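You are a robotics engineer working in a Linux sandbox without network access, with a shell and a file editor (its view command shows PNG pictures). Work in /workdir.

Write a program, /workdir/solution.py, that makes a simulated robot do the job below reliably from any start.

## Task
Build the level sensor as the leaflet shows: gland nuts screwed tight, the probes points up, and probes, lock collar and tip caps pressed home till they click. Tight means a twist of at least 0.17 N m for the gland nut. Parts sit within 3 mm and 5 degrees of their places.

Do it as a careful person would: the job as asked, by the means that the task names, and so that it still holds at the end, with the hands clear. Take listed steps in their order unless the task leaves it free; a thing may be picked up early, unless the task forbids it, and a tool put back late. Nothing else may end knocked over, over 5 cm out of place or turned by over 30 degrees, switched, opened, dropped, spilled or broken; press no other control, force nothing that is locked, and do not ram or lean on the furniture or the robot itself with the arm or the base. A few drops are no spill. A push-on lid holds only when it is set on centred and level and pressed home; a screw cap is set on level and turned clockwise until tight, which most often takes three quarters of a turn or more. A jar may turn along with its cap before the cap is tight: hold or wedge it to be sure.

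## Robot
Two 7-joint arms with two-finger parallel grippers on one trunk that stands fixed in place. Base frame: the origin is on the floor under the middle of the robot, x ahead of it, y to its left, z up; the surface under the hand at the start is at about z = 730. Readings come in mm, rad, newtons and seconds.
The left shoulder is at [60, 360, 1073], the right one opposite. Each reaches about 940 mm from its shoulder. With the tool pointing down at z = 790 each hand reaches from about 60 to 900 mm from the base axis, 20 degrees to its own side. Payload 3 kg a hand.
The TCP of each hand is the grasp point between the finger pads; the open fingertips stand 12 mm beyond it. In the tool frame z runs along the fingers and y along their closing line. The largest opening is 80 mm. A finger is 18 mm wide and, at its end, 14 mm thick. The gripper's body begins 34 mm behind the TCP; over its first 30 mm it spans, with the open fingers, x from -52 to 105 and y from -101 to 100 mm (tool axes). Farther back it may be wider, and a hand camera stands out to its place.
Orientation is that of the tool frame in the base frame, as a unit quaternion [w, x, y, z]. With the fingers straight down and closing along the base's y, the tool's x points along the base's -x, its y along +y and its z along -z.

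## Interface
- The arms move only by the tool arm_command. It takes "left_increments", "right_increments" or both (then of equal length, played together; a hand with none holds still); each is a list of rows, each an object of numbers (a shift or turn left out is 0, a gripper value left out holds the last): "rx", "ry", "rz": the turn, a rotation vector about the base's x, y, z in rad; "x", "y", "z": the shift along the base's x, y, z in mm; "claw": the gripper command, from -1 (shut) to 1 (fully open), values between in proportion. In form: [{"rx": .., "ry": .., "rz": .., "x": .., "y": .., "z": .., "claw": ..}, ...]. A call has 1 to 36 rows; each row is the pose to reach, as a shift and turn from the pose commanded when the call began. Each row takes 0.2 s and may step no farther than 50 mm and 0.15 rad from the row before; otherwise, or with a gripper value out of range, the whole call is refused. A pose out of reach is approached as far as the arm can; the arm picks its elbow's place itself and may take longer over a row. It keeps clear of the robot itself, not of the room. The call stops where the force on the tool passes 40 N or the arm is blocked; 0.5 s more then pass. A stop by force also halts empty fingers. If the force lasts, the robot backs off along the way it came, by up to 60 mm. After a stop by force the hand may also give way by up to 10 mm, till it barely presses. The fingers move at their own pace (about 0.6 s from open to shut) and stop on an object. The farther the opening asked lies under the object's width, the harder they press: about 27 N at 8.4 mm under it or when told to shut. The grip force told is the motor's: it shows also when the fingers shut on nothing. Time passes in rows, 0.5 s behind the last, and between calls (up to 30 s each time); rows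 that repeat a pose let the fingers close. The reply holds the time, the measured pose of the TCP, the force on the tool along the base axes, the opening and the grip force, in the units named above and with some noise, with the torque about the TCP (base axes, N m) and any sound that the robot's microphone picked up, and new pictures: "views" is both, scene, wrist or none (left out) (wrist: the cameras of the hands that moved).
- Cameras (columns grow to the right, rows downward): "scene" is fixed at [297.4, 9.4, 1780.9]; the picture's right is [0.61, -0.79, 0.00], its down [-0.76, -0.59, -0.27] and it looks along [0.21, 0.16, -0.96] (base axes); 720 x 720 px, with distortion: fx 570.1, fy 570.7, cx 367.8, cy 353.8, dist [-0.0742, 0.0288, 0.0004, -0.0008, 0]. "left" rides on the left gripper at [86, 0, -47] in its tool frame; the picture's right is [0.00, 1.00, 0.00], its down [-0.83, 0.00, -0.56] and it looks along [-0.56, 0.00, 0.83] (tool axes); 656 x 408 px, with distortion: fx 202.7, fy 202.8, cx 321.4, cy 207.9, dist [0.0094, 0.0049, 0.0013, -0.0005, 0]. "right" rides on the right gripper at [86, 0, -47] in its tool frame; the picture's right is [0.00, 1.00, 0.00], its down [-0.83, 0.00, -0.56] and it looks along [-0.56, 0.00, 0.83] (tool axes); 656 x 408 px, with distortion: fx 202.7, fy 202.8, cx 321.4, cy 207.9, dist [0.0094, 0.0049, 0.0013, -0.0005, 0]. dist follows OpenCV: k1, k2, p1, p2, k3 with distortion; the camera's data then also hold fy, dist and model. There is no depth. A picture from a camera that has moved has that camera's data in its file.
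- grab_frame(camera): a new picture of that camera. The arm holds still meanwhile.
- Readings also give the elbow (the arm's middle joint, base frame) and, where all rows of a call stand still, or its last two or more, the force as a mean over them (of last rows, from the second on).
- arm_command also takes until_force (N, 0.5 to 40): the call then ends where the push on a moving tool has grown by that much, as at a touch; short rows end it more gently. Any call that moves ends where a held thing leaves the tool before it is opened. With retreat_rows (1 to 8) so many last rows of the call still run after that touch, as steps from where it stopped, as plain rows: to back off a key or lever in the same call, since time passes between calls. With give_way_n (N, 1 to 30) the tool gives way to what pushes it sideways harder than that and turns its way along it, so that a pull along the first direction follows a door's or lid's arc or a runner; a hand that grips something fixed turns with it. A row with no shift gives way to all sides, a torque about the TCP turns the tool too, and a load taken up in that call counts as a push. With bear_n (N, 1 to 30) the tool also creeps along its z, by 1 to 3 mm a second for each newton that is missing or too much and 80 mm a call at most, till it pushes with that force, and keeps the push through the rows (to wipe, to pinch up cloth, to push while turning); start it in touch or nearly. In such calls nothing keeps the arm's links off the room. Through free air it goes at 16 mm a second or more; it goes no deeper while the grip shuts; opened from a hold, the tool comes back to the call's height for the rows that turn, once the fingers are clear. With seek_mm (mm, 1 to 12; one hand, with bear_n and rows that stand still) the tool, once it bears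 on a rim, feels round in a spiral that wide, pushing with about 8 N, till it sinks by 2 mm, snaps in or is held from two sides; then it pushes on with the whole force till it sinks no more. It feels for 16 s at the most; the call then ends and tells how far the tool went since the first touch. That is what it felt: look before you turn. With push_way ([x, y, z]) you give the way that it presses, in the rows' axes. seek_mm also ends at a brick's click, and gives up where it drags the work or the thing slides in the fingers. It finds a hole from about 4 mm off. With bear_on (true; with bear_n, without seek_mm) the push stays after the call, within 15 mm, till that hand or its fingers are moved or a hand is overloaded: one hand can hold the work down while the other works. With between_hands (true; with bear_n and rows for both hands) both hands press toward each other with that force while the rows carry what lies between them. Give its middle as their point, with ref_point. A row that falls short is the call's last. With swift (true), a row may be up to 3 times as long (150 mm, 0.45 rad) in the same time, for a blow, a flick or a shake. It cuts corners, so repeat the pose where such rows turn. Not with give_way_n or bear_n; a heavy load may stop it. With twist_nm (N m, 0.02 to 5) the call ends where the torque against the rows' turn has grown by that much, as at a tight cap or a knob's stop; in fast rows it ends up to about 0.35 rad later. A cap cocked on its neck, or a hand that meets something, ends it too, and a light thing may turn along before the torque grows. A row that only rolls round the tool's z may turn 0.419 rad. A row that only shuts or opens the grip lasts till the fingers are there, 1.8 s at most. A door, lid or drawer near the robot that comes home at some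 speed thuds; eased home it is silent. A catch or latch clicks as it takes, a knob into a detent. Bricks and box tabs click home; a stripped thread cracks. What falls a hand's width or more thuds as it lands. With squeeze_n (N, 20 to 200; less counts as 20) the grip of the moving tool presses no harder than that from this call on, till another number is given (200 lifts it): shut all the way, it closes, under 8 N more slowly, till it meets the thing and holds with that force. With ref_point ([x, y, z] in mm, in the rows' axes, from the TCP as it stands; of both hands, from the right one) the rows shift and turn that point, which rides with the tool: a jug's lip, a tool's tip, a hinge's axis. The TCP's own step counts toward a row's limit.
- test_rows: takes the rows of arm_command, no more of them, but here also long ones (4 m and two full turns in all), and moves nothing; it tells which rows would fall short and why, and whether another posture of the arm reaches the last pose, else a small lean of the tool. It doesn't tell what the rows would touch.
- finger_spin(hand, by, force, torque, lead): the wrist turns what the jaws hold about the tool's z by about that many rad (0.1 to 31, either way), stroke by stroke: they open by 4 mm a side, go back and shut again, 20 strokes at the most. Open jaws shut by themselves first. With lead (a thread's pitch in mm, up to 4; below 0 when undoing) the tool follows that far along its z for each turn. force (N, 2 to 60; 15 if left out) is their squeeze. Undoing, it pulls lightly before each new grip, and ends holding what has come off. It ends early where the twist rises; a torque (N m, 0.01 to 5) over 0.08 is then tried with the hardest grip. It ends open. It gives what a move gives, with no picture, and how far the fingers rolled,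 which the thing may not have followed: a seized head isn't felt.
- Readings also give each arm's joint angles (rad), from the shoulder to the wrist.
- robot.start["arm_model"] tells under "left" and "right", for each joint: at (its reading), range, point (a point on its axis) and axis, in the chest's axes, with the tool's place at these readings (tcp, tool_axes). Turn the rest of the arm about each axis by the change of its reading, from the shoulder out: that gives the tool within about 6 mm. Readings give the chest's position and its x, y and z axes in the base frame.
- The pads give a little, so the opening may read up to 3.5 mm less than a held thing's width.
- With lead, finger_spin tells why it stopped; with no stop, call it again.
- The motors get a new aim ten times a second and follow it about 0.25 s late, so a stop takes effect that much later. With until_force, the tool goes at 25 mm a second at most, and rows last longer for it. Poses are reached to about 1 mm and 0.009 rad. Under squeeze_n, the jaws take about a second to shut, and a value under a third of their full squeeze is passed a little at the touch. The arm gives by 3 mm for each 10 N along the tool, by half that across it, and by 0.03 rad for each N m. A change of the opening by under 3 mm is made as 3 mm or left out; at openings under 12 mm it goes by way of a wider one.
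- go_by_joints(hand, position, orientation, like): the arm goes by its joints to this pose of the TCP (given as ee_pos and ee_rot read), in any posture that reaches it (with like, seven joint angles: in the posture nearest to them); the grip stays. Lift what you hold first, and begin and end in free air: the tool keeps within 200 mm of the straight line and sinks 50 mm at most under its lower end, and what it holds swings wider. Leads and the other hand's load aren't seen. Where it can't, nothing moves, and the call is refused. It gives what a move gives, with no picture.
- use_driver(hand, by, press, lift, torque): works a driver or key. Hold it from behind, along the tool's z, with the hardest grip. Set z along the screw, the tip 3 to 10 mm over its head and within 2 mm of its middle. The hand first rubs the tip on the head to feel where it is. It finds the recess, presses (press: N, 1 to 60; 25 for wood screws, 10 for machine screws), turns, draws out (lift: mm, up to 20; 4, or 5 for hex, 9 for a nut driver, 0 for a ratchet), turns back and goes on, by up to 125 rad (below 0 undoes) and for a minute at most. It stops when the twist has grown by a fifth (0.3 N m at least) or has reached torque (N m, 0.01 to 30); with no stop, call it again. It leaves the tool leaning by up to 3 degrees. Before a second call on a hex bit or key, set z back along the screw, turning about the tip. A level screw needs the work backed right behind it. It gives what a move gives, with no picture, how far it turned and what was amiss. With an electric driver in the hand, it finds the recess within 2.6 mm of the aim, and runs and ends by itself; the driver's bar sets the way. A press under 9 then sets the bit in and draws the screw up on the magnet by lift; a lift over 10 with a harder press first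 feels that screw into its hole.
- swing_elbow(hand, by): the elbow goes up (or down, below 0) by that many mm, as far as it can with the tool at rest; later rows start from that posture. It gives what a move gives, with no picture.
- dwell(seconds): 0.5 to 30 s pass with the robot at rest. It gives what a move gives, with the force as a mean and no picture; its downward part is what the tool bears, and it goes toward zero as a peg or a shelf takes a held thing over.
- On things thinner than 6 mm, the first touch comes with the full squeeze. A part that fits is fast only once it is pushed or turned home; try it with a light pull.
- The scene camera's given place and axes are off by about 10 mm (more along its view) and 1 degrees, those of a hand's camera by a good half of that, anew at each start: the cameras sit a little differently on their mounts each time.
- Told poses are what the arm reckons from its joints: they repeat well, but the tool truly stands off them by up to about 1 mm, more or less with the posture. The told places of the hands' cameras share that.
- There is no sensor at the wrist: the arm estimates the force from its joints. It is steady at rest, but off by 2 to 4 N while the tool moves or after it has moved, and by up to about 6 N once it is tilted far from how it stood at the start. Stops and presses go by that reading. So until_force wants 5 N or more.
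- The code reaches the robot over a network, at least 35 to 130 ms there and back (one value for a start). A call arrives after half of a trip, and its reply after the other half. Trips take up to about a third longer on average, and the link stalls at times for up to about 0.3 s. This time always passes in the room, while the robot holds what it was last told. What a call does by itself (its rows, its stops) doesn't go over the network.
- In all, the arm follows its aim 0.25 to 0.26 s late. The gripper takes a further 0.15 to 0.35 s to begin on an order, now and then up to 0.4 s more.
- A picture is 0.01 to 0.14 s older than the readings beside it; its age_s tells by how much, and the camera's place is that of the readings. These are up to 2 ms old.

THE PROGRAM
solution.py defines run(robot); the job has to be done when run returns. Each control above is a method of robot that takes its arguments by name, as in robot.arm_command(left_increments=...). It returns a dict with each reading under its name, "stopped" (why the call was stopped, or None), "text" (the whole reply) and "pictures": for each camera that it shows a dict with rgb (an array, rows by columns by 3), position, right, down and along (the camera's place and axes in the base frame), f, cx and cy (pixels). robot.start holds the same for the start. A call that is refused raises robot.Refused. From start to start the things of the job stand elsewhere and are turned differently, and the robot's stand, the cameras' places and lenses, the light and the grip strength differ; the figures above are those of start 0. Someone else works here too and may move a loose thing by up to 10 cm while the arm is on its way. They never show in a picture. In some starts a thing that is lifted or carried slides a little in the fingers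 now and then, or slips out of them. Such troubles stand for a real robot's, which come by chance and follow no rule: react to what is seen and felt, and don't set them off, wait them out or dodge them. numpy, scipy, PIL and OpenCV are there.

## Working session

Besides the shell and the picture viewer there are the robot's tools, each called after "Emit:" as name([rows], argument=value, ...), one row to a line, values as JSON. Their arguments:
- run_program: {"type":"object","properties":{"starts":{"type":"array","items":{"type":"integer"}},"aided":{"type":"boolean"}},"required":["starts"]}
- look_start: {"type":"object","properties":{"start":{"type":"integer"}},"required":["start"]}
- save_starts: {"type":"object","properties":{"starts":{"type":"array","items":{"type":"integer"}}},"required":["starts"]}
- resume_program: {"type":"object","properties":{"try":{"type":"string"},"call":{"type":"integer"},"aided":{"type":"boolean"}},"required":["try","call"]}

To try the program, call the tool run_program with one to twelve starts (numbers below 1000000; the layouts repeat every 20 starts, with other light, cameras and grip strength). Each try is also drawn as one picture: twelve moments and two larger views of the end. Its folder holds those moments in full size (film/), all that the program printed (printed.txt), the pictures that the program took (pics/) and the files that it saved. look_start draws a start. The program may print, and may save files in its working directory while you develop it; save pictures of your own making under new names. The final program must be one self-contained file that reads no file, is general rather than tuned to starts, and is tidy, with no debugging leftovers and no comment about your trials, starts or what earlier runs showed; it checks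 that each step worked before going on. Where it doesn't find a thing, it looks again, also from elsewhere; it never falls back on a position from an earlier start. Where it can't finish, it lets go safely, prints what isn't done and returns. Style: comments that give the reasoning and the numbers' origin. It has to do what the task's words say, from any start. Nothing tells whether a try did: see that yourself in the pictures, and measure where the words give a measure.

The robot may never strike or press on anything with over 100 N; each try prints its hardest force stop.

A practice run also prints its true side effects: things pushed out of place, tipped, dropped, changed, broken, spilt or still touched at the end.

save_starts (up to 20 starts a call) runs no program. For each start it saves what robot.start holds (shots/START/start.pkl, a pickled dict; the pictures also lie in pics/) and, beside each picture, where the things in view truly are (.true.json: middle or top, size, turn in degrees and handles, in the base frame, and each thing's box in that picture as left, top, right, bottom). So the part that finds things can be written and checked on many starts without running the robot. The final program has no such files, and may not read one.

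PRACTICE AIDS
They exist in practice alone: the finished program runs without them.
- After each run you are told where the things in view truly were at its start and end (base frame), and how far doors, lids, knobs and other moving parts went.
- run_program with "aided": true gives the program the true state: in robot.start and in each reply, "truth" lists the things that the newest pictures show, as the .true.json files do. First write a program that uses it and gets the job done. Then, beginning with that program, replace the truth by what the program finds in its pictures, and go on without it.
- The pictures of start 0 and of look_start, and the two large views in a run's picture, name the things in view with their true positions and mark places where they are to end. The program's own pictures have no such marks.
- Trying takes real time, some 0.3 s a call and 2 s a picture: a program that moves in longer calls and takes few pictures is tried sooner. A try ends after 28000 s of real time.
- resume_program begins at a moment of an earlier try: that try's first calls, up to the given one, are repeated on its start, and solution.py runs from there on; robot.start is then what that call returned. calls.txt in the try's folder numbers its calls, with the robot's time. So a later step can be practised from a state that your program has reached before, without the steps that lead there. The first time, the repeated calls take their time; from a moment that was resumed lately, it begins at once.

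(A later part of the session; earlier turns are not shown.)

```bash
cd /workdir; sed -n 260,520p src/70_job.py; cat tmp/devtail.py; cat tmp/dev.py
```

```text
        lopsided = not shape.round and abs(grip[0, 3]) > 16   # the plate would droop
        if abs(grip[1, 2]) > 0.5 or lopsided or abs(lean) > (115 if shape.height > 20 else 38):
            return []
        yaws = bearing(mouth[:, 0]) + np.arange(0, 360, step if shape.round else 180)
        gaps = [shape.width, shape.width + 9]
        may_fall = 0 if seat.fastening != 'lay' else 30 if shape.round else 6
        choices = []
        for stance in (carrying(grip, mouth, yaw) for yaw in yaws):
            home = stance.raised(seat.foot - seat.mouth)
            cost = hand.strain(stance.raised(25)) + hand.strain(home) + 0.1 * abs(lean) + 15 * (lean < -45)
            if cost < np.inf and self.rooms[0].lift(home, gaps) <= may_fall:
                cramped = self.rooms[1].lift(home, gaps) > may_fall
                across = abs(np.cos(np.radians(stance.yaw - bearing(mouth[:, 0]))))   # the row hides itself lengthwise
                choices.append(Choice(cost + 12 * cramped + 6 * across, stance.raised(12), home))
        return choices

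    def free_spots(self, part):
        """(cost, place, yaws of the hand) for putting a part aside."""
        hand, plank, tabletop = self.hand, self.scene.boards[0], self.crew.tabletop
        if part.shape is PLATE and part.contains(self.scene.slots(plank)[1].middle, 10):
            # The probes keep the hand from the plate's middle. On the gasket's empty ribs it is clear of them.
            return [(0, self.scene.slots(plank)[0].foot, [hand.stance.yaw])]
        edge, things = tabletop.room([part])
        size = part.shape.size / 2
        cost = (np.maximum(size + 140 - things, 0) + 3 * np.maximum(size + 60 - edge, 0) + 1e4 * (edge < 35)
                + np.maximum(abs(tabletop.distance(hand.shoulder) - 530) - 150, 0)
                + 0.1 * tabletop.distance(part.middle))
        if hand in part.failed:   # let the other hand have a go
            cost += 0.5 * np.maximum(np.maximum(*[tabletop.distance(each.shoulder) for each in self.crew.hands]), 700)
        return [(1e4 - score, np.array([*place, TABLE]), range(0, 360, 30))
                for score, place, _ in tabletop.chart.peaks(lambda _: 1e4 - cost, [0], 60, 8)]

    def set_down(self):
        """Put the load on a free spot. A part that can only go in upright is put as upright as the hand
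        can lean near the table; the others may also lie, and a probe has to."""
        hand, part, shape = self.hand, self.hand.load, self.hand.load.shape
        tilts = [-90, 90] if shape is PROBE else [0, -90, 90] if shape.round and shape.height > 20 else [0]
        aims = [wrap(upright_lean(hand.grip) + tilt) for tilt in tilts] if abs(hand.grip[1, 2]) < 0.5 else [0]
        leans = {(lean, abs(lean - aim) + 0.2 * abs(lean)) for aim in aims for lean in np.clip(aim, -20, (50, 70))}
        room, choices = Clearance(self.scene, 3, [part], hand), []
        for (cost, spot, yaws), (lean, lean_cost) in itertools.product(self.free_spots(part), leans):
            for yaw in yaws:
                turned_so = Stance(np.zeros(3), yaw, lean).pose @ hand.grip
                points = carry(turned_so, shape.solids[0][0])
                stance = Stance(spot - (*points.mean(0)[:2], points[:, 2].min()), yaw, lean)
                lift = max(room.lift(stance, [hand.gap + 9], hand.load_points), 0)
                awkward = self.chance.uniform(0, 1 + 10 * part.detours)
                if shape.round and tilt_of(turned_so) > 45:   # it is best taken up again leaning in from its top
                    again = Stance(spot + turned_so[:3, 2] * shape.height / 3, bearing(turned_so[:, 2]), 48)
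                    awkward += min(hand.strain(again) + 100 * (room.lift(again.raised(25), [20]) > 0), 100)
                if lift < 8:
                    choices.append(Choice(cost + 3 * lean_cost + lift + hand.strain(stance) + awkward,
                                          stance.raised(lift + STANDOFF), stance.raised(lift)))
        part.detours += 1
        hand.travel(choices)
        hand.lower(STANDOFF + 8, force=6, pace=3)
        hand.release()

    def site_head(self):
        """Stand the head between the boards where both hands reach it at full height, with room
        for them all round. Tells whether it stands so."""
        head, tabletop = self.work.head, self.crew.tabletop
        self.tidy_up(HEAD)
        if not self.hand.load:
            self.locate(HEAD)
        edge, things = tabletop.room([head])
        x, y = np.moveaxis(tabletop.chart.xy, 2, 0)
        far = np.maximum(*[tabletop.distance(hand.shoulder) for hand in self.crew.hands])
        between = (self.scene.boards[1].foot[1] < y) & (y < self.scene.boards[0].foot[1])

        def merit(yaw):
            to_edge, to_things = (tabletop.least_along(layer, yaw, 2 * PITCH) for layer in (edge, things))
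            shortfalls = ((far - 680, 1), (170 - to_things, 0.5), (88 - to_things, 5), (62 - to_edge, 5),
                          (420 - x, 1), (self.scene.table[0, 0] + 115 - x, 5))
            return (1e4 * between - 0.1 * far - 0.3 * abs(yaw)
                    - sum(weight * np.maximum(short, 0) for short, weight in shortfalls))

        score, place, yaw = tabletop.chart.peaks(merit, [0, -20, -40], 50)[0]
        if not self.hand.load:
            now = merit(wrap(bearing(head.pose[:, 0]), 180))[tabletop.distance(head.foot) < 8].max()
            if now > score - 15 and tilt_of(head.pose) < 4:
                head.pose, self.fresh = frame((*head.foot[:2], TABLE), bearing(head.pose[:, 0])), None
                head.pose = with_gland_ahead(head, self.inspect())
                return True
            self.fetch(head)
        hand = self.hand
        stances = [carrying(hand.grip, frame((*place, TABLE)), yaw + turn) for turn in (0, 180)]
        hand.travel([Choice(hand.strain(stance) + 0.1 * abs(hand.wound(stance).yaw - hand.stance.yaw),
                            stance.raised(12), stance) for stance in stances])
        hand.lower(22, force=7, pace=3)
        hand.release()
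        return False

    # -- Building ------------------------------------------------------------

    def build_in(self, seat):
        """One go at getting a part into its seat; tells whether it is home."""
        work, self.snaps = self.work, self.link.snaps
        self.tidy_up(seat.shape)
        if not self.hand.load:
            spare = self.spare(seat.shape)
            self.crew.turn_to(self.crew.hand_for(spare.middle) if spare and not self.goes else self.hand)
            views, part = self.inspect(), work.built.get(seat)
            if self.goes and (seat not in work.clicked or seat in work.doubted):   # a click is proof enough
                part = work.found_in(seat, views)
            part = part or self.locate(seat.shape)
            if not work.is_in(part, seat):
                work.fast.discard(seat)
            elif work.is_home(work.built.setdefault(seat, part), seat):
                part.pose = work.home(seat)
                return True
            if seat.fastening != 'screw' or seat not in work.built:
                self.fetch(part, seat)

        hand = self.hand
        if hand.load and not work.is_in(hand.load, seat):
            work.built.pop(seat, None)
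            self.rooms = [Clearance(self.scene, margin, [hand.load]) for margin in (1.5, 4)]
            choices = self.plan_puts(hand, seat, hand.grip)
            if not choices or hand.offers > 1 + (seat.shape is PROBE):
                hand.load.failed += [hand] * (hand.offers > 0)
                self.set_down()
                return False
            self.offer(seat, choices)
        self.fresh = None
        {'lay': self.lay, 'screw': self.screw, 'click': self.click}[seat.fastening](seat)
        return False

    def offer(self, seat, choices):
        """Bring the load to its seat and feel for the way in."""
        hand, part, work = self.hand, self.hand.load, self.work
        hand.offers, self.fresh = hand.offers + 1, None
        if not part.shape.round:   # a bar hides the work from the camera, so look from beside it
            choices = [each._replace(stance=each.stance.shifted(side * 80 * each.stance.pose[:3, 1] + 15 * UP))
                       for each in choices for side in (-1, 1)]
        choice = hand.travel(choices)
        view = hand.look()
        if self.regard(view) < 0.3 and part.shape is PROBE:
            hand.offers = PATIENCE
            raise Mishap('the probe hangs askew in the fingers')
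        if not work.track([view]) and abs(choice.then.lean) < 25 and hand.offers == 1:
            work.find_again(hand)

        mouth, yaw = work.mouth(seat), choice.then.yaw
        if not part.shape.round:
            yaw += wrap(bearing(mouth[:, 0]) - bearing(part.pose[:, 0]), 180)
        hover, depth = 10, min(0.25 * (seat.mouth - seat.foot), 8) + 1.5
        hand.move(carrying(hand.grip, mouth, yaw).raised(hover), pace=20)
        # A probe finds its hole from 1.2 mm off, the other parts from 1.8. Pads and
        # camera fix the foot better sideways than in the direction of the view.
        reach, doubt, tries = (1.2, (1.8, 0.9), 24) if part.shape is PROBE else (1.8, (1.5, 1.1), 9)
        target, misses = frame(mouth[:3, 3], yaw), []
        while len(misses) < tries:
            aim = carry(target, (*next_try(misses, reach, doubt), 0))
            hand.settle(lambda: aim + UP * hover - part.foot)
            misses.append(carry(inverse(target), part.foot)[:2])
            hand.lower(hover + depth + 2, force=6, pace=2)
            if part.foot[2] < aim[2] - depth + 1.5:
                return
            if part.foot[2] > aim[2] + 1:   # nothing is there to touch: the part has slid down in the fingers
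                hand.regrip(frame(UP * (aim[2] - part.foot[2])) @ part.pose)
            hover = HOVER
            hand.rise(aim[2] + hover + 1.5 - part.foot[2])
        self.withdraw(seat, 'did not go in')

    def withdraw(self, seat, reason):
        hand, part = self.hand, self.hand.load
        hand.rise(TABLE + seat.mouth + 15 - part.foot[2])
        if part.shape is CAP:
            hand.regrip(part.end_for_end().pose)   # its ends look much alike: it may be the closed one
        raise Mishap(f'the {seat} {reason}')

    def let_go(self, seat, pose):
        part = self.work.built[seat] = self.hand.load
        self.hand.release()
        part.pose = pose

    def lay(self, seat):
        """Let the part down as far as the hand can follow; it slides the rest."""
        hand = self.hand
        depth = hand.load.foot[2] - TABLE - seat.foot
        room = Clearance(self.scene, 1.5, [hand.load])
        hindered = room.lift(hand.stance.raised(-depth), [hand.gap, hand.gap + 9])
        hand.lower(depth - max(hindered, -1), force=9, pace=2)
        self.let_go(seat, self.work.home(seat))

    def click(self, seat):
        hand, part, work, idle = self.hand, self.hand.load, self.work, self.hand.push
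        home = TABLE + seat.foot
        stuck = hand.lower(part.foot[2] - home - 9, force=8) and part.foot[2] > home + 16
        for force in (18, 23, 28):   # the fits take at 10 to 20 N
            if self.link.snaps == self.snaps and not stuck:
                hand.lower(max(part.foot[2] - home, 0) + 8, force=max(force - hand.push + idle, 5), pace=1.5)
        if self.link.snaps == self.snaps and seat not in work.fast:
            self.withdraw(seat, 'did not click')
        work.doubted = [other for other in work.doubted if other != seat]
        work.fast.add(seat)
        # The arm is a spring of 0.3 mm a newton along the tool and half that across it. Take off the
        # push, all but what its reading may be off: a pull of 7 N would draw the probe.
        hand.rise((hand.push - idle - 4) * 0.15 * (1 + abs(hand.tool[2, 2])))
        self.let_go(seat, work.home(seat))

    def screw(self, seat):
        hand, work = self.hand, self.work
        if hand.load:
            hand.lower(hand.load.foot[2] - TABLE - seat.foot - 4.5, force=5, pace=1.5)
            self.let_go(seat, hand.load.pose)
        nut = work.built[seat]
        place = np.array([*work.mouth(seat)[:2, 3], nut.foot[2] + NUT.hold + PAD_MIDDLE])
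        if abs(hand.stance.lean) > 4 or np.linalg.norm(hand.stance.place - place) > 5:
            hand.travel([Choice(hand.strain(stance), stance, gap=NUT.width + 9)
                         for stance in (Stance(place, yaw) for yaw in range(0, 360, 30))])
        for _ in range(3):   # it takes some 27 rad, and one call makes 18
            hand.move(Stance(place, hand.stance.yaw), pace=5)
            hand.settle(lambda: place - hand.stance.place)
            # The thread's pitch is 1.5 mm. The torque asked leaves room over the 0.17 N m that count as tight.
            stopped = self.link.call('finger_spin', hand=hand.side, by=31, force=15, torque=0.25, lead=1.5)
            twist = re.search(r'about ([\d.]+) N m', str(stopped))
            if 'rose to the torque' in str(stopped) or twist and float(twist.group(1)) >= 0.2:
                work.fast.add(seat)
            place[2] = hand.stance.place[2]
            hand.open(max(hand.gap, NUT.width + 9))   # a spin that breaks off leaves the jaws shut
            hand.rise(STANDOFF)
            hand.unwind()
            if stopped or place[2] < TABLE + seat.foot + NUT.hold:
                break

    def build(self):
        if not (self.persist(self.take_stock) and self.persist(self.site_head)):
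            return
        for _ in range(2 * len(SEATS)):   # some may have to be pressed again
            seat = self.work.next_seat()
            if not seat:
                return
            self.work.done.discard(seat)
            if not self.persist(self.build_in, seat):
                return
            self.work.done.add(seat)

    def clear_hands(self):
        for hand in sorted(self.crew.hands, key=lambda hand: hand is not self.hand):
            try:
                if hand.load:
                    self.set_down()
                hand.park()
            except Mishap as mishap:
                print(f'Could not clear the {hand.side} hand: {mishap}.')

    def report(self):
        missing = [str(seat) for seat in SEATS if not (self.work and seat in self.work.done)]
        if self.work and self.work.loose:
            missing.append('a click fit that was heard to come loose')
        print('Not done: ' + '; '.join(missing) + '.' if missing else 'The level sensor is built.')


def run(robot):
    job = Job(robot)
    job.build()
    job.clear_hands()
    job.report()


# ======== DEV ========
import pickle as _pk, time as _tm, traceback as _tb, random as _rd
np.set_printoptions(suppress=True, precision=1, linewidth=200)
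_LOG = open('log.txt', 'w'); _ST = dict(n=0, pic=0, job=None, truth=[], drop=None, drops={})
def _log(*a):
    j = _ST['job']
    print('%6.1f #%d' % (j.link.reading['time_s'] if j else 0, _ST['n']), *a, file=_LOG, flush=True)
def _P(p): return '%s %s t%.0f' % (p.shape.name, p.middle, tilt_of(p.pose))
def _T(p):
    key = p.shape.name.split()[-1]
    c = [t for t in _ST['truth'] if key in t['name']]
    if not c: return ''
    t = min(c, key=lambda t: np.linalg.norm(p.middle - t['centre']))
    return 'err %s truetilt %s' % (p.middle - t['centre'], t['tilt'])
class _Robot:
    def __init__(s, r): s._r = r; s.start = r.start; s.Refused = r.Refused
    def __getattr__(s, name):
        def f(**k):
            _ST['n'] += 1
            j = _ST['job']; h = k.get('hand') or ('left' if 'left_increments' in k else 'right')
            if name == 'arm_command' and _ST['drop'] is not None and j.hand.load and 'until_force' not in k:
                rows = k[h + '_increments']
                if not any('claw' in r for r in rows):
                    if _ST['drop'] < len(rows):
                        i = _ST['drop']; rows = rows[:i] + [dict(r, claw=min((j.hand.gap + 8) / 40 - 1, 1)) for r in (rows + rows[-1:] * 3)[i:i + 3]]
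                        getattr(s._r, name)(**{h + '_increments': rows[:36]}); _ST['n'] += 1; _ST['drop'] = None
                        r = dict(getattr(s._r, name)(**{h + '_increments': [{'claw': -1.}]}), stopped='INJECTED: the held thing left the tool')
                        _log('    INJECTED DROP', j.hand.load.shape.name, r[h + '_ee_pos']); return r
                    _ST['drop'] -= len(rows)
            r = getattr(s._r, name)(**k)
            if name == 'grab_frame': _ST['truth'] = r.get('truth') or []
            elif name == 'test_rows':
                if 'fall short' in r['text']: _log('   test:', r['text'][:170])
            elif r['stopped'] or r.get('heard') or name in ('finger_spin', 'swing_elbow'):
                _log('   ', name, np.round(k.get('until_force', 0)), r[h + '_ee_pos'], r[h + '_ft_force'], r[h + '_finger_gap'], str(r['stopped']).replace('the force on the tool changed by as much as was asked', 'TOUCH#').split('#')[0][:150], r.get('heard', ''), r.get('fingers rolled', ''))
            return r
        return f
def _wrap(cls, name, after=None, before=None):
    old = getattr(cls, name)
    def new(self, *a, **k):
        if before: before(self, *a, **k)
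        try: r = old(self, *a, **k)
        except Mishap as m:
            if not getattr(m, 'told', 0): m.told = 1; _log('MISHAP in', name, m)
            raise
        if after: after(self, r, *a, **k)
        return r
    setattr(cls, name, new)
def _look(self):
    r = self.link.robot.grab_frame(camera=self.side); p = r['pictures'][self.side]; _ST['pic'] += 1
    j = _ST['job']
    _pk.dump(dict(picture=dict(p, rgb=cv2.imencode('.png', p['rgb'])[1]), tool=self.tool, gap=self.gap, side=self.side, gain=self.lens.gain, mount=self.lens.mount, truth=r.get('truth'), table=j.scene.table,
                  parts=[(q.shape.name, q.pose) for q in j.scene.boards + j.scene.parts], load=self.load and (self.load.shape.name, self.load.pose)), open('v%03d.pkl' % _ST['pic'], 'wb'))
    s = self.stance; _log('  look v%03d' % _ST['pic'], self.side, s.place, '%.0f %.0f' % (s.yaw, s.lean), 'q', np.array(self.link.reading[self.side + '_joint angles']))
    return View(p, self.lens, self.tool, self.gap)
Hand.look = _look
_wrap(Crew, 'survey', lambda s, r: _log('SURVEY', [h.lens.mount for h in s.hands], s.scene.table.ravel(), *['\n     ' + _P(p) for p in s.scene.parts if p.shape.small or p.shape in (HEAD, LEAFLET)], 'astray', len(s.scene.astray)))
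_wrap(Job, 'build_in', lambda s, r, seat: r and _log('DONE', seat), lambda s, seat: _log('==', seat, 'go', s.goes, 'DOUBTED' * (seat in s.work.doubted)))
_wrap(Job, 'site_head', None, lambda s: _log('== site', s.goes))
_wrap(Scene, 'best', lambda s, r, *a, **k: _log('  best %.2f' % r.score, _P(r.part), _T(r.part)))
_wrap(Work, 'track', lambda s, r, v: _log('  track', r, s.head.foot, '%.1f' % bearing(s.head.pose[:, 0])))
_wrap(Work, 'found_in', lambda s, r, seat, v: _log('  found_in', r and (carry(inverse(s.head.pose), r.foot) - (seat.stud * PITCH, 0, seat.foot), 't%.1f' % tilt_of(r.pose), _T(r)), 'clicks', s.link.snaps, s.link.pops))
def _after_take(s, r, p, w):
    _log('  take', _P(p), s.side, 'gap', s.gap, 'stance', s.stance.place, '%.0f %.0f %.0f' % s.stance[1:], 'grip', s.grip[:3, 3], 'up %.0f' % upright_lean(s.grip))
    key = p.shape.name.split()[-1]; n = _ST['drops'].get(key, 0)
    _ST['drop'] = None
    if p not in _ST['job'].work.built.values() and n < _MOST and _ST['rd'].random() < _DROP.get(key, _DROP.get('*', 0)):
        _ST['drop'] = _ST['rd'].randrange(1, 26); _ST['drops'][key] = n + 1
_wrap(Hand, 'take', _after_take)
def _before_regard(s, v): _ST['grip'] = s.hand.grip; _ST['fits'] = []
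def _after_regard(s, r, v):
    f = _ST.pop('fits'); n = (len(f) - 1) // 3
    _log('  regard steady %.2f z %.2f free %.2f' % (f[0].score, max([x.score for x in f[1:1 + min(n, 9)]] + [0]), max([x.score for x in f[1 + min(n, 9):]] + [0])), 'dfoot', s.hand.grip[:3, 3] - _ST['grip'][:3, 3], 'dlean %.1f' % (upright_lean(s.hand.grip) - upright_lean(_ST['grip'])), _T(s.hand.load))
_wrap(Job, 'regard', _after_regard, _before_regard)
_bie = by_its_ends
def by_its_ends(p, *a):
    r = _bie(p, *a); _log('  ends %.2f' % r.score, _P(r.part), _T(r.part), 'flip' * int(r.part.axis @ p.axis < 0)); return r
def _after_fit(s, r, part, views, *a, **k):
    if 'fits' in _ST: _ST['fits'].append(r)
    else:
        who = [f.name for f in _tb.extract_stack(limit=4)[:2]]
        if who[1] in ('pick', 'track', 'find_leaflet', 'find_point'): _log('    fit(%s) %.2f' % (who[1], r.score), part.shape.name, 'd', r.part.middle - part.middle, 'axis %.0f' % bearing(r.part.axis) if who[1] == 'find_point' else '')
_wrap(Scene, 'fit', _after_fit)
for _c, _ns in ((Job, ('pick', 'offer', 'set_down', 'lay', 'click', 'screw', 'make_room', 'shove')), (Crew, ('search',)), (Work, ('find_again',))):
    for _n in _ns: _wrap(_c, _n, None, (lambda n: lambda s, *a, **k: _log(' ', n, *[_P(x) for x in a if isinstance(x, Part)], k or ''))(_n))
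_wrap(Job, 'plan_grips', lambda s, r, hand, part, *a: _log('  plan', hand.side, part.shape.name, len(r), '%.0f' % least(r)))
_wrap(Hand, 'untangle', None, lambda s: _log('  UNTANGLE', s.side))
_wrap(Hand, 'follow', lambda s, r, *a, **k: r or _log('  FELL SHORT', s.stance.place, a[-1].place))
_wrap(Hand, 'release', lambda s, r: _log('  release', s.stance.place, '%.0f %.0f' % s.stance[1:3]))
_init = Job.__init__
def _new_init(s, r): _init(s, r); _ST['job'] = s
Job.__init__ = _new_init
_SH = [HEAD, GASKET, PLATE, SPACER, NUT, PROBE, COLLAR, CAP, LEAFLET, ROD_BOARD, SLEEVE_BOARD, *SLEEVES.values()]
_CL = [Part, Scene, Tabletop, Chart, Seat]
def _ids(j): return _SH + _CL + j.crew.hands
def _save(s, seat):
    if s.goes or seat in s.work.doubted: return
    ids = _ids(s)
    class PK(_pk.Pickler):
        def persistent_id(_, o):
            for i, x in enumerate(ids):
                if o is x: return i
    w = {k: v for k, v in s.work.__dict__.items() if k not in ('link', 'scene')}
    PK(open('state%02d.pkl' % _ALL.index(seat), 'wb')).dump(dict(scene=s.scene.__dict__, work=w, top={k: v for k, v in s.crew.tabletop.__dict__.items() if k in ('bare', 'corners')}, sounds=(s.link.snaps, s.link.pops), side=s.hand.side,
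        hands=[(h.lens.gain, h.lens.mount, h.easy_joints) for h in s.crew.hands], t=s.link.reading['time_s'], n=_ST['n']))
    _log('STATE', _ALL.index(seat))
_wrap(Job, 'build_in', None, _save)
_ALL = SEATS[:]
def _restore(robot, f):
    robot.start = dict(robot.start, pictures={h: robot.grab_frame(camera=h)['pictures'][h] for h in ('left', 'right')})
    def stock(s):
        ids = _ids(s)
        class UP_(_pk.Unpickler):
            def persistent_load(_, i): return ids[i]
        st = UP_(open(f, 'rb')).load()
        s.scene.__dict__.update(st['scene']); s.work = Work(s.link, s.scene, None); s.work.__dict__.update(st['work']); s.link.snaps, s.link.pops = st['sounds']
        s.crew.tabletop = t = Tabletop.__new__(Tabletop); t.__dict__.update(st['top']); t.scene, t.chart = s.scene, Chart((600, 250), 800, 5); t.cells = np.dstack([t.chart.xy, np.zeros(t.chart.xy.shape[:2])])
        for h, (g, m, q) in zip(s.crew.hands, st['hands']): h.lens.gain, h.lens.mount, h.easy_joints, h.margin = g, m, q, 12.
        s.crew.hand = s.crew.hands[st['side'] == 'right']
        return True
    Job.take_stock, Job.site_head = stock, lambda s: True
_run = run
def run(robot):
    global SEATS
    _ST['rd'] = _rd.Random(int(abs(robot.start['pictures']['scene']['rgb'].astype(float).sum())) + _SEED)
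    robot = _Robot(robot)
    if _STATE: _restore(robot, _STATE)
    SEATS = SEATS[:_LIMIT]
    try: _run(robot)
    except Exception:
        _log(_tb.format_exc()); raise
    _log('END')
import glob,json,pickle,sys,time
from PIL import Image
import os
for _f in sorted(glob.glob('/workdir/src/*.py')): exec(compile(open(_f).read(),_f,'exec'))
np.set_printoptions(suppress=True,precision=2,linewidth=170)
DIRS=sorted(glob.glob('/workdir/runs/011_*'))
def toolof(r,h):
    q=r[h+'_ee_rot']; return pose_of(r[h+'_ee_pos'],Rotation.from_quat([*q[1:],q[0]]).as_matrix())
def load(f,lens,h):
    d=pickle.load(open(f,'rb')); return View(d[0],lens,toolof(d[1],h),d[1][h+'_finger_gap'])
def lensof(f): return Lens(pickle.load(open(f,'rb'))[0])
def draw(v,pieces,size=400,pad=10,img=None,box=None):
    allp=np.vstack(pieces);lo=np.maximum(allp.min(0)-pad,0).astype(int);hi=np.minimum(allp.max(0)+pad,[655,407]).astype(int)
    if box is not None: lo,hi=np.array(box[:2]),np.array(box[2:])
    if (hi<=lo+2).any(): return np.zeros((10,10,3),np.uint8)
    sc=size/max(hi-lo); src=v.rgb if img is None else img
    if src.ndim==2: src=np.dstack([src*255.]*3)
    im=cv2.resize(src[lo[1]:hi[1],lo[0]:hi[0]].astype(np.float32),None,fx=sc,fy=sc,interpolation=cv2.INTER_CUBIC).clip(0,255).astype(np.uint8)
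    for p in pieces:
        h=cv2.convexHull((((np.clip(p,-2000,2000)-lo+.5)*sc-.5)*16).astype(np.int32));cv2.polylines(im,[h],True,(255,0,255),1,cv2.LINE_AA,4)
    return np.ascontiguousarray(im[::-1,::-1])
def label(im,t): cv2.putText(im,str(t),(2,11),0,.4,(0,255,255),1); return im
def sheet(ims,cols,f='a.png'):
    ims=[np.dstack([(i*255).clip(0,255).astype(np.uint8)]*3) if i.ndim==2 else i for i in ims]
    H=max(i.shape[0] for i in ims);W=max(i.shape[1] for i in ims)
    ims=[np.pad(i,((0,H-i.shape[0]),(0,W-i.shape[1]),(0,0))) for i in ims]
    while len(ims)%cols: ims.append(np.zeros_like(ims[0]))
    Image.fromarray(np.vstack([np.hstack(ims[i:i+cols]) for i in range(0,len(ims),cols)])).save('/workdir/tmp/'+f)
def truth(d,n): return [t for t in json.load(open(d+'/truth.json')) if n in t['name']]
SHAPES={s.name:s for s in (HEAD,GASKET,PLATE,SPACER,NUT,PROBE,COLLAR,CAP,LEAFLET,ROD_BOARD,SLEEVE_BOARD,*SLEEVES.values())}
def lv(run,n):
    d=pickle.load(open(glob.glob('/workdir/runs/%s*'%run)[0]+'/v%03d.pkl'%n,'rb'))
    if d['picture']['rgb'].ndim<3: d['picture']['rgb']=cv2.imdecode(d['picture']['rgb'],1)
    L=Lens(d['picture']); L.gain=d['gain']; L.mount=d['mount']; v=View(d['picture'],L,d['tool'],d['gap']); v.d=d
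    sc=Scene(); ps=[Part(SHAPES[n],p) for n,p in d['parts']]; sc.boards,sc.parts=ps[:2],ps[2:]; v.scene=sc; sc.table=d.get('table',sc.table)
    v.load=d['load'] and min((p for p in sc.parts if p.shape.name==d['load'][0]),key=lambda p:np.abs(p.pose-d['load'][1]).sum())
    return v
def ov(v,parts,size=400,pad=12,img=None,box=None):
    return draw(v,[v.project(carry(p.pose,pts)) for p in parts for pts,_ in p.outlines_from(v)],size,pad,img,box)
def raw(v,parts,size=400,pad=12,img=None):
    allp=np.vstack([v.project(s) for p in parts for s in p.solids]);lo=np.maximum(allp.min(0)-pad,0).astype(int);hi=np.minimum(allp.max(0)+pad,[655,407]).astype(int)
    return draw(v,[np.array([[-99,-99],[-98,-99],[-99,-98.]])],size,pad,img,(*lo,*hi))
def named(v,n): return [p for p in v.scene.parts if n in p.shape.name]
def tru(v,n): return [t for t in v.d['truth'] if n in t['name']]
class FakeRobot:
    class Refused(Exception): pass
    def __init__(s): s.start=pickle.load(open('/workdir/shots/0/start.pkl','rb'))
    def test_rows(s,**k): return {'text':''}
def fakejob(v):
    j=Job(FakeRobot()); j.scene.boards,j.scene.parts=v.scene.boards,v.scene.parts; j.work=Work(j.link,j.scene,named(v,'head')[0]); j.crew.hand=j.crew.hands[v.d['side']=='right']
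    for h in j.crew.hands: h.margin=12
    j.scene.table=v.d.get('table',np.array([[250.,-400],[1100,850]]))
    for seat in SEATS:
        try: hm=j.work.home(seat)
        except Exception: break
        for p in j.scene.parts:
            if p.shape is seat.shape and np.linalg.norm(p.foot-hm[:3,3])<6: j.work.built[seat]=p
    j.rooms=[Clearance(j.scene,m) for m in (1.5,4)]; return j
def setpose(j,h,tool,gap=None):
    j.link.reading=dict(j.link.reading); q=Rotation.from_matrix(tool[:3,:3]).as_quat()
    j.link.reading[h.side+'_ee_pos']=tool[:3,3]; j.link.reading[h.side+'_ee_rot']=[q[3],*q[:3]]
    if gap is not None: j.link.reading[h.side+'_finger_gap']=gap
AM=pickle.load(open('/workdir/shots/0/start.pkl','rb'))['arm_model']
def fk(side,q):
    m=AM[side]; T=np.eye(4); pts=[]; axs=[]
    for a,p,ax,qq in zip(m['at'],m['point'],m['axis'],q):
        p=np.array(p); ax=np.array(ax); pts.append(carry(T,p)+(0,0,1073)); axs.append(T[:3,:3]@ax)
        R=Rotation.from_rotvec(ax*(qq-a)).as_matrix(); T=T@pose_of(p-R@p,R)
    return np.array(pts),np.array(axs),carry(T,m['tcp'])+(0,0,1073)
def withtop(j,run):
    f=sorted(glob.glob(glob.glob('/workdir/runs/%s*'%run)[0]+'/state*.pkl'))[-1]
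    class U(pickle.Unpickler):
        def persistent_load(_,i): return ([HEAD, GASKET, PLATE, SPACER, NUT, PROBE, COLLAR, CAP, LEAFLET, ROD_BOARD, SLEEVE_BOARD, *SLEEVES.values(),Part, Scene, Tabletop, Chart, Seat]+j.crew.hands)[i]
    st=U(open(f,'rb')).load()
    j.crew.tabletop=t=Tabletop.__new__(Tabletop); t.__dict__.update(st['top']); t.scene,t.chart=j.scene,Chart((600,250),800,5); t.cells=np.dstack([t.chart.xy,np.zeros(t.chart.xy.shape[:2])])
    return j
```

```bash
cd /workdir; ls runs | tail -14; grep -v 'test:' runs/023_start61/log.txt | awk '/tip cap.*go 0/{f=1} f' | head -120 | cut -c1-220
```

```text
021_start59
022_start57
023_start60
023_start61
023_start62
023_start63
023_start64
023_start65
023_start66
023_start67
023_start68
023_start69
023_start70
023_start77
1639.6 #1000 == tip cap at the cable gland go 0 
1645.9 #1004   look v179 right [593.2 -10.7 778.3] 45 0 q [ 0.5  0.7  0.1  1.8 -0.1  0.6 -0.2]
1649.1 #1007   look v180 right [563.6  -6.4 777.8] 120 -0 q [ 0.3  0.7  0.3  1.9 -0.4  0.6 -1.2]
1652.3 #1010   look v181 right [551.  -34.5 777.8] 195 0 q [ 0.   0.7  0.6  2.  -0.7  0.6 -2.4]
1652.3 #1010   best 0.80 tip cap [577.1 -27.8 744.8] t90 err [-0.9  0.2 -0.2] truetilt 90
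1652.3 #1010   plan right tip cap 737 34
1652.3 #1010   pick tip cap [577.1 -27.8 744.8] t90 
1659.8 #1014   look v182 right [576.9 -28.8 773.6] 111 -0 q [ 0.3  0.7  0.3  1.9 -0.3  0.6 -1.1]
1659.8 #1014     fit(pick) 0.82 tip cap d [-0.1  0.   0. ] 
1665.8 #1019   take tip cap [577.1 -27.7 744.8] t90 right gap 10.9 stance [577.1 -27.8 751.8] 111 -0 -0 grip [-11.   0.   7.] up 90
1665.8 #1019   offer 
1673.7 #1024   look v183 right [466.4 193.2 987.2] 148 90 q [ 1.2  0.8  0.1  1.4 -1.5  1.8 -0.9]
1673.7 #1024   regard steady 0.78 z 0.76 free 0.78 dfoot [-0.   0.4  0.5] dlean -0.0 err [-0.4 -0.1  0.2] truetilt 0
1673.7 #1024     fit(track) 0.45 sensor head d [-0.1 -1.6  0. ] 
1673.7 #1024   track True [518.2 188.5 730. ] 178.8
1680.1 #1029   click 
1680.1 #1030     arm_command 18.0 [466.3, 193.3, 959.7] [-0.8, -2.3, 13.0] 10.9 None snap 
1685.1 #1032   release [466.3 193.3 959.5] 149 90
1685.1 #1032 == tip cap at the cable gland go 1 
1691.5 #1037   look v184 right [ 496.6  201.3 1027.2] 150 -0 q [ 0.5  0.6  0.5  1.4 -0.3  1.2 -1.5]
1694.7 #1040   look v185 right [ 524.4  212.3 1026.4] 75 -0 q [ 0.7  0.7  0.3  1.2 -0.2  1.3 -0.3]
1694.7 #1040     fit(track) 0.83 sensor head d [-0.2 -0.1  0. ] 
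1694.7 #1040   track True [518.  188.4 730. ] 178.6
1694.7 #1040 DONE tip cap at the cable gland
1694.7 #1040 STATE 14
1694.7 #1040 == tip cap in the middle go 0 
1701.6 #1044   look v186 right [457.8 -57.9 769.1] 75 0 q [ 0.4  0.5  0.2  2.4 -0.2  0.3 -0.5]
1704.8 #1047   look v187 right [429.5 -71.5 768.7] 150 0 q [ 0.2  0.5  0.4  2.4 -0.6  0.3 -1.5]
1708.0 #1050   look v188 right [433.6 -99.6 768.5] 225 -0 q [-0.2  0.5  0.6  2.4 -0.9  0.4 -2.7]
1708.0 #1050   best 0.00 tip cap [451.5 -82.9 735.8] t90 err [24.5 58.1 -0.2] truetilt 88
1708.0 #1050 MISHAP in build_in the tip cap is not where it was
1708.0 #1050 == tip cap in the middle go 1 
1708.0 #1050   search tip cap [451.4 -83.1 735.8] t90 {'everywhere': False}
1715.8 #1053   look v189 right [ 447.2 -147.8 1109.5] 0 -0 q [-0.5 -0.6  0.9  2.3  0.4  1.2  0.1]
1717.8 #1056     swing_elbow 0 [446.7, 402.9, 1110.3] [-0.3, 1.1, -0.7] 80.0 None  
1719.3 #1057   look v190 left [ 446.7  402.9 1110.3] 0 0 q [-2.8  0.6  2.8  2.5 -0.2  1.2  0.1]
1721.5 #1060     swing_elbow 0 [330.0, 559.4, 1100.0] [0.1, -0.9, 0.4] 80.0 None  
1725.2 #1063   look v191 right [475.9 -83.  891.3] -0 0 q [-1.4 -0.4  2.   2.4  0.5  0.7  0.2]
1728.4 #1066   look v192 right [458.8 -58.6 891.4] 75 -0 q [-1.6 -0.3  2.3  2.4  0.3  0.6 -0.9]
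1731.6 #1069   look v193 right [429.  -71.1 891.1] 150 0 q [-1.7 -0.1  2.3  2.5  0.2  0.6 -2.1]
1734.8 #1072   look v194 right [ 433.8 -100.8  890.7] 225 0 q [-1.8 -0.1  2.4  2.5  0.1  0.5 -3.4]
1734.8 #1072   best 0.79 tip cap [ 426.5 -141.4  735.8] t90 err [-0.5 -0.4 -0.2] truetilt 88
1734.8 #1072   best 0.07 tip cap [273.  -57.5 741. ] t0 err [-154.    83.5    5. ] truetilt 88
1734.8 #1072   best 0.03 tip cap [281.  -95.4 741. ] t0 err [-146.    45.6    5. ] truetilt 88
1734.8 #1072   best 0.00 tip cap [287.  -33.4 741. ] t0 err [-140.   107.6    5. ] truetilt 88
1734.8 #1072   best 0.11 tip cap [390.4 -80.8 735.8] t90 err [-36.6  60.2  -0.2] truetilt 88
1738.6 #1075   look v195 right [ 401.8 -148.2  767.8] 195 -0 q [-2.  -0.4  2.7  2.6  0.8  0.2 -3.4]
1742.0 #1078   look v196 right [ 414.7 -119.1  769.1] 120 0 q [-1.7 -0.5  2.4  2.5  1.   0.4 -2.2]
1745.2 #1081     swing_elbow 0 [443.9, -124.0, 768.8] [1.6, -1.9, -1.0] 80.0 None  
1746.6 #1082   look v197 right [ 443.9 -124.   768.8] 45 -0 q [-2.  -0.5  2.7  2.5  0.7  0.3 -0.7]
1746.6 #1082   best 0.73 tip cap [ 426.5 -141.1  735.8] t90 err [-0.5 -0.1 -0.2] truetilt 88
1753.6 #1086   look v198 right [ 535.5  206.7 1026.4] 45 0 q [-1.8 -0.8  2.4  1.2  0.5  1.3 -0.1]
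1757.0 #1089   look v199 right [ 504.8  209.5 1026.6] 120 -0 q [-1.8 -0.7  2.4  1.3  0.5  1.3 -1.4]
1757.0 #1089     fit(track) 0.75 sensor head d [-0.1  0.2  0. ] 
1757.0 #1089   track True [517.9 188.6 730. ] 179.0
1757.0 #1089   found_in None clicks 5 0
1757.0 #1089   plan right tip cap 1060 65
1757.0 #1089   plan left tip cap 1057 29
1757.0 #1089   pick tip cap [ 426.5 -141.1  735.8] t90 
1772.8 #1094   look v200 right [ 430.9 -141.8  768.7] -12 36 q [-1.8 -0.8  2.2  2.2  1.   1.3 -0.1]
1772.8 #1094     fit(pick) 0.73 tip cap d [0.1 0.1 0. ] 
1778.8 #1099   take tip cap [ 426.3 -141.9  735.8] t90 right gap 11.1 stance [ 431.4 -143.   745.5] -12 36 -0 grip [ 7.4  0.  17.4] up -54
1778.8 #1099   offer 
1786.9 #1104   look v201 right [520.7 179.4 992.9] 104 -54 q [-1.8 -0.6  2.4  1.8  1.5  1.1 -2. ]
1786.9 #1104   regard steady 0.25 z 0.61 free 0.62 dfoot [-0.7  0.2 -0.5] dlean -0.0 err [-0.8  0.8  0.5] truetilt 2
1786.9 #1104     fit(track) 0.00 sensor head d [0. 0. 0.] 
1786.9 #1104   track False [517.9 188.6 730. ] 179.0
1793.3 #1109   click 
1793.3 #1110     arm_command 18.0 [520.4, 179.7, 965.5] [-2.4, -1.2, 15.1] 10.9 None snap 
1798.3 #1112   release [520.4 179.7 965.4] 104 -54
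1798.3 #1112 == tip cap in the middle go 2 
1803.7 #1117   look v202 right [ 511.3  212.7 1026.4] 105 0 q [-1.6 -0.9  2.1  1.2  0.7  1.4 -1.2]
1806.9 #1120   look v203 right [ 539.6  201.4 1026.7] 30 -0 q [-1.6 -1.   2.   1.2  0.9  1.5 -0. ]
1806.9 #1120     fit(track) 0.76 sensor head d [-0.2 -0.3  0. ] 
1806.9 #1120   track True [517.7 188.2 730. ] 178.9
1806.9 #1120 DONE tip cap in the middle
1806.9 #1120 STATE 15
1806.9 #1120 == tip cap on the outer stud go 0 
1814.2 #1124   look v204 right [ 752.8 -128.2  768.6] 30 -0 q [-2.2 -1.3  2.2  1.3  1.1  1.1 -0.7]
1819.9 #1129   look v205 right [ 724.8 -116.9  768.5] 105 -0 q [-2.2 -1.1  2.3  1.4  0.9  1.  -1.9]
1825.7 #1134   look v206 right [ 662.1 -140.5  768.8] 180 0 q [-2.2 -0.9  2.5  1.8  0.8  0.7 -3.3]
1825.7 #1134   best 0.64 tip cap [ 730.9 -141.   735.8] t90 err [-0.1  0.  -0.2] truetilt 88
1825.7 #1134   plan right tip cap 17 162
1825.7 #1134   plan left tip cap 0 inf
1825.7 #1134   pick tip cap [ 730.9 -141.   735.8] t90 
1834.4 #1140   look v207 right [ 730.4 -146.5  765. ] 85 0 q [-2.2 -1.2  2.3  1.4  1.   1.  -1.7]
1834.4 #1140     fit(pick) 0.55 tip cap d [ 0.2 -0.3  0. ] 
1840.5 #1145   take tip cap [ 731.  -141.2  735.8] t90 right gap 21.4 stance [ 730.3 -147.3  742.4] 85 0 -0 grip [-6.1 10.8  6.6] up 100
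1840.5 #1145   set_down 
1845.7 #1150     arm_command 6 [654.2, -230.8, 742.1] [1.9, -1.2, -1.0] 21.4 stopped in row 10 (right hand): TOUCH  
1849.3 #1151   release [ 654.2 -230.8  742.1] 150 0
1849.3 #1151 == tip cap on the outer stud go 1 
1849.3 #1151   found_in None clicks 6 0
1852.9 #1156   look v208 right [ 627.3 -215.1  769.2] 150 -0 q [-2.1 -0.8  2.4  2.   0.9  0.7 -3. ]
1856.1 #1159     swing_elbow 0 [655.7, -203.5, 768.2] [1.7, -1.5, -1.1] 80.0 None  
1857.5 #1160   look v209 right [ 655.7 -203.5  768.2] 75 0 q [-2.5 -0.7  2.7  1.9  0.5  0.6 -1.4]
1860.7 #1163   look v210 right [ 674.2 -227.5  768.1] -0 -0 q [-2.2 -0.9  2.4  1.8  0.9  0.8 -0.3]
1860.7 #1163   best 0.75 tip cap [ 648.7 -228.3  735.8] t90 err [-0.3 -0.3 -0.2] truetilt 88
1860.7 #1163   plan right tip cap 752 51
1860.7 #1163   plan left tip cap 42 208
1860.7 #1163   pick tip cap [ 648.7 -228.3  735.8] t90 
1867.0 #1167   look v211 right [ 649.5 -226.9  766.9] 61 12 q [-2.2 -0.9  2.4  1.8  0.6  0.8 -1.1]
1867.0 #1167     fit(pick) 0.85 tip cap d [-0.1  0.3  0. ] 
1873.0 #1172   take tip cap [ 648.6 -228.1  735.8] t90 right gap 10.9 stance [ 649.7 -226.2  744.5] 61 12 0 grip [11.1  0.  11.3] up -78
1873.0 #1172   offer 
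1874.4 #1176     INJECTED DROP tip cap [575.4, 142.3, 992.3]
1882.2 #1177 MISHAP in follow the tip cap slipped out of the fingers
1882.2 #1177 == tip cap on the outer stud go 2 
1882.2 #1177   search tip cap [573.7 146.2 984.4] t47 {'everywhere': False}
1887.9 #1181     swing_elbow 0 [408.8, -80.9, 1110.0] [2.4, -1.1, -0.7] 79.5 None  
1890.1 #1182   look v212 right [ 408.8  -80.9 1110. ] 0 -0 q [ 0.6 -0.3  0.1  2.3  0.   1.1  0.6]
1891.8 #1185     swing_elbow 0 [408.6, 469.1, 1110.5] [0.6, 0.0, 0.5] 80.0 None  
1893.2 #1186   look v213 left [ 408.6  469.1 1110.5] -0 -0 q [-2.8  0.7  2.6  2.5 -0.3  1.3  0. ]
1900.4 #1192   look v214 left [599.3 146.8 949.9] -0 -0 q [-2.1 -0.3  2.4  2.1  0.3  0.8  0.2]
1904.8 #1195   look v215 left [567.4 122.  949.2] -105 0 q [-2.  -0.2  2.5  2.2  0.2  0.8 -1.5]
1910.6 #1200   look v216 left [593.4 145.8 953.8] -180 0 q [-2.1 -0.3  2.5  2.1  0.2  0.8 -2.9]
1921.0 #1205     swing_elbow 0 [567.8, 126.9, 985.0] [-0.5, 0.8, 0.7] 80.0 None  
1923.8 #1207   look v217 left [568.9 126.8 949.1] 75 -0 q [-1.9 -0.3  2.3  2.2  0.3  0.8  1.5]
1923.8 #1207   best 0.57 tip cap [576.7 134.7 735.8] t90 err [-0.3  0.7 -0.2] truetilt 88
1923.8 #1207   best 0.20 tip cap [457.4 188.8 937.4] t87 err [-15.6  -1.2 -22.6] truetilt 0
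```

```bash
cd /workdir; grep -v 'test:' runs/023_start61/log.txt | awk '/1923.8 #1207   best 0.57/{f=1} f' | head -60 | cut -c1-200; grep -v 'test:' runs/023_start61/log.txt | tail -12 | cut -c1-200
```

```text
1923.8 #1207   best 0.57 tip cap [576.7 134.7 735.8] t90 err [-0.3  0.7 -0.2] truetilt 88
1923.8 #1207   best 0.20 tip cap [457.4 188.8 937.4] t87 err [-15.6  -1.2 -22.6] truetilt 0
1923.8 #1207   best 0.24 tip cap [576.1 144.  741. ] t0 err [-0.9 10.   5. ] truetilt 88
1923.8 #1207   best 0.12 tip cap [563.6 126.6 735.8] t90 err [-13.4  -7.4  -0.2] truetilt 88
1923.8 #1207   best 0.00 tip cap [702.8 298.1 741. ] t0 err [125.8 164.1   5. ] truetilt 88
1929.3 #1211   look v218 left [542.5  74.4 840.4] 60 0 q [-1.9 -0.5  2.5  2.2  0.5  0.6  1.2]
1936.1 #1216   look v219 left [643.8 116.6 909.7] -15 -0 q [-2.1 -0.5  2.5  1.9  0.4  0.9 -0.1]
1945.0 #1221   look v220 left [644.5 152.7 840.4] -165 0 q [-2.2 -0.7  2.5  1.9  0.6  0.8 -2.9]
1945.0 #1221   best 0.38 tip cap [577.  134.6 735.8] t90 err [-0.   0.6 -0.2] truetilt 88
1949.7 #1225   look v221 left [ 493.6  181.8 1026.7] -165 0 q [-1.9  0.3  2.3  2.4 -0.3  1.  -2.3]
1952.9 #1228   look v222 left [ 517.9  162.9 1026.4] -90 -0 q [-1.9  0.1  2.4  2.3 -0.1  0.9 -1.1]
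1952.9 #1228     fit(track) 0.59 sensor head d [0.8 1.2 0. ] 
1952.9 #1228   track True [518.5 189.5 730. ] 178.8
1952.9 #1228   found_in None clicks 6 0
1952.9 #1228   plan left tip cap 0 inf
1952.9 #1228   plan right tip cap 0 inf
1952.9 #1228   make_room tip cap [577.  134.6 735.8] t90 
1952.9 #1228   shove tip cap [577.  134.6 735.8] t90 
1952.9 #1228 MISHAP in shove the left arm found no way to where it has to go
1952.9 #1228 == tip cap on the outer stud go 3 
1957.6 #1231   look v223 left [ 518.6  164.1 1026.5] -90 -0 q [-1.9  0.1  2.4  2.3 -0.1  0.9 -1.1]
1960.8 #1234   look v224 left [ 542.6  183.3 1026.2] -15 -0 q [-2.   0.1  2.4  2.3 -0.1  0.9  0.1]
1960.8 #1234     fit(track) 0.65 sensor head d [-0.1 -0.4  0. ] 
1960.8 #1234   track True [518.4 189.  730. ] 178.5
1960.8 #1234   found_in None clicks 6 0
1960.8 #1234   plan left tip cap 0 inf
1960.8 #1234   plan right tip cap 0 inf
1960.8 #1234   make_room tip cap [577.  134.6 735.8] t90 
1960.8 #1234   shove tip cap [577.  134.6 735.8] t90 
1960.8 #1234 MISHAP in shove the left arm found no way to where it has to go
1960.8 #1234 == tip cap on the outer stud go 4 
1969.0 #1237   look v225 left [ 542.9  183.  1026.3] -15 -0 q [-2.   0.1  2.4  2.2 -0.1  0.9  0.1]
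1972.3 #1240   look v226 left [ 518.3  163.4 1026.6] -90 0 q [-1.9  0.1  2.4  2.3 -0.1  0.9 -1.1]
1972.3 #1240     fit(track) 0.66 sensor head d [0.2 0.3 0. ] 
1972.3 #1240   track True [518.6 189.3 730. ] 178.5
1972.3 #1240   found_in None clicks 6 0
1972.3 #1240   plan left tip cap 0 inf
1972.3 #1240   plan right tip cap 0 inf
1972.3 #1240   make_room tip cap [577.  134.6 735.8] t90 
1972.3 #1240   shove tip cap [577.  134.6 735.8] t90 
1972.3 #1240 MISHAP in shove the left arm found no way to where it has to go
1972.3 #1240 == tip cap on the outer stud go 5 
1980.9 #1243   look v227 left [ 517.9  165.  1026.7] -90 -0 q [-1.9  0.1  2.3  2.3 -0.1  0.9 -1.1]
1984.1 #1246   look v228 left [ 543.7  182.8 1026.6] -15 0 q [-2.   0.1  2.4  2.2 -0.1  0.9  0.1]
1984.1 #1246     fit(track) 0.59 sensor head d [-0.5 -0.9  0. ] 
1984.1 #1246   track True [518.1 188.4 730. ] 178.1
1984.1 #1246   found_in None clicks 6 0
1984.1 #1246   plan left tip cap 0 inf
1984.1 #1246   plan right tip cap 0 inf
1984.1 #1246   make_room tip cap [577.  134.6 735.8] t90 
1984.1 #1246   shove tip cap [577.  134.6 735.8] t90 
1984.1 #1246 MISHAP in shove the left arm found no way to where it has to go
1984.1 #1246 == tip cap on the outer stud go 6 
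1992.9 #1249   look v229 left [ 541.3  181.7 1026.4] -15 0 q [-2.   0.1  2.4  2.3 -0.1  0.9  0.1]
1996.1 #1252   look v230 left [ 518.7  163.9 1026.4] -90 0 q [-2.   0.1  2.4  2.3 -0.1  0.9 -1.1]
1996.1 #1252     fit(track) 0.65 sensor head d [0.4 0.8 0. ] 
1996.1 #1252   track True [518.4 189.2 730. ] 178.6
1996.1 #1252   found_in None clicks 6 0
1996.1 #1252   plan left tip cap 0 inf
1996.1 #1252   plan right tip cap 0 inf
2143.8 #1327   look v255 left [ 518.7  164.5 1026.3] -90 0 q [-1.8  0.1  2.3  2.3 -0.1  0.9 -1.1]
2146.9 #1330   look v256 left [ 542.5  182.7 1026.9] -15 -0 q [-1.9  0.1  2.3  2.2 -0.1  0.9  0.1]
2146.9 #1330     fit(track) 0.62 sensor head d [-0.1 -0.4  0. ] 
2146.9 #1330   track True [518.3 189.  730. ] 178.3
2146.9 #1330   found_in None clicks 6 0
2146.9 #1330   plan left tip cap 0 inf
2146.9 #1330   plan right tip cap 0 inf
2146.9 #1330   make_room tip cap [577.  134.6 735.8] t90 
2146.9 #1330   shove tip cap [577.  134.6 735.8] t90 
2146.9 #1330 MISHAP in shove the left arm found no way to where it has to go
2155.9 #1333     swing_elbow 0 [329.5, 559.3, 1100.0] [0.4, 1.1, 1.2] 80.0 None  
2157.1 #1333 END
```

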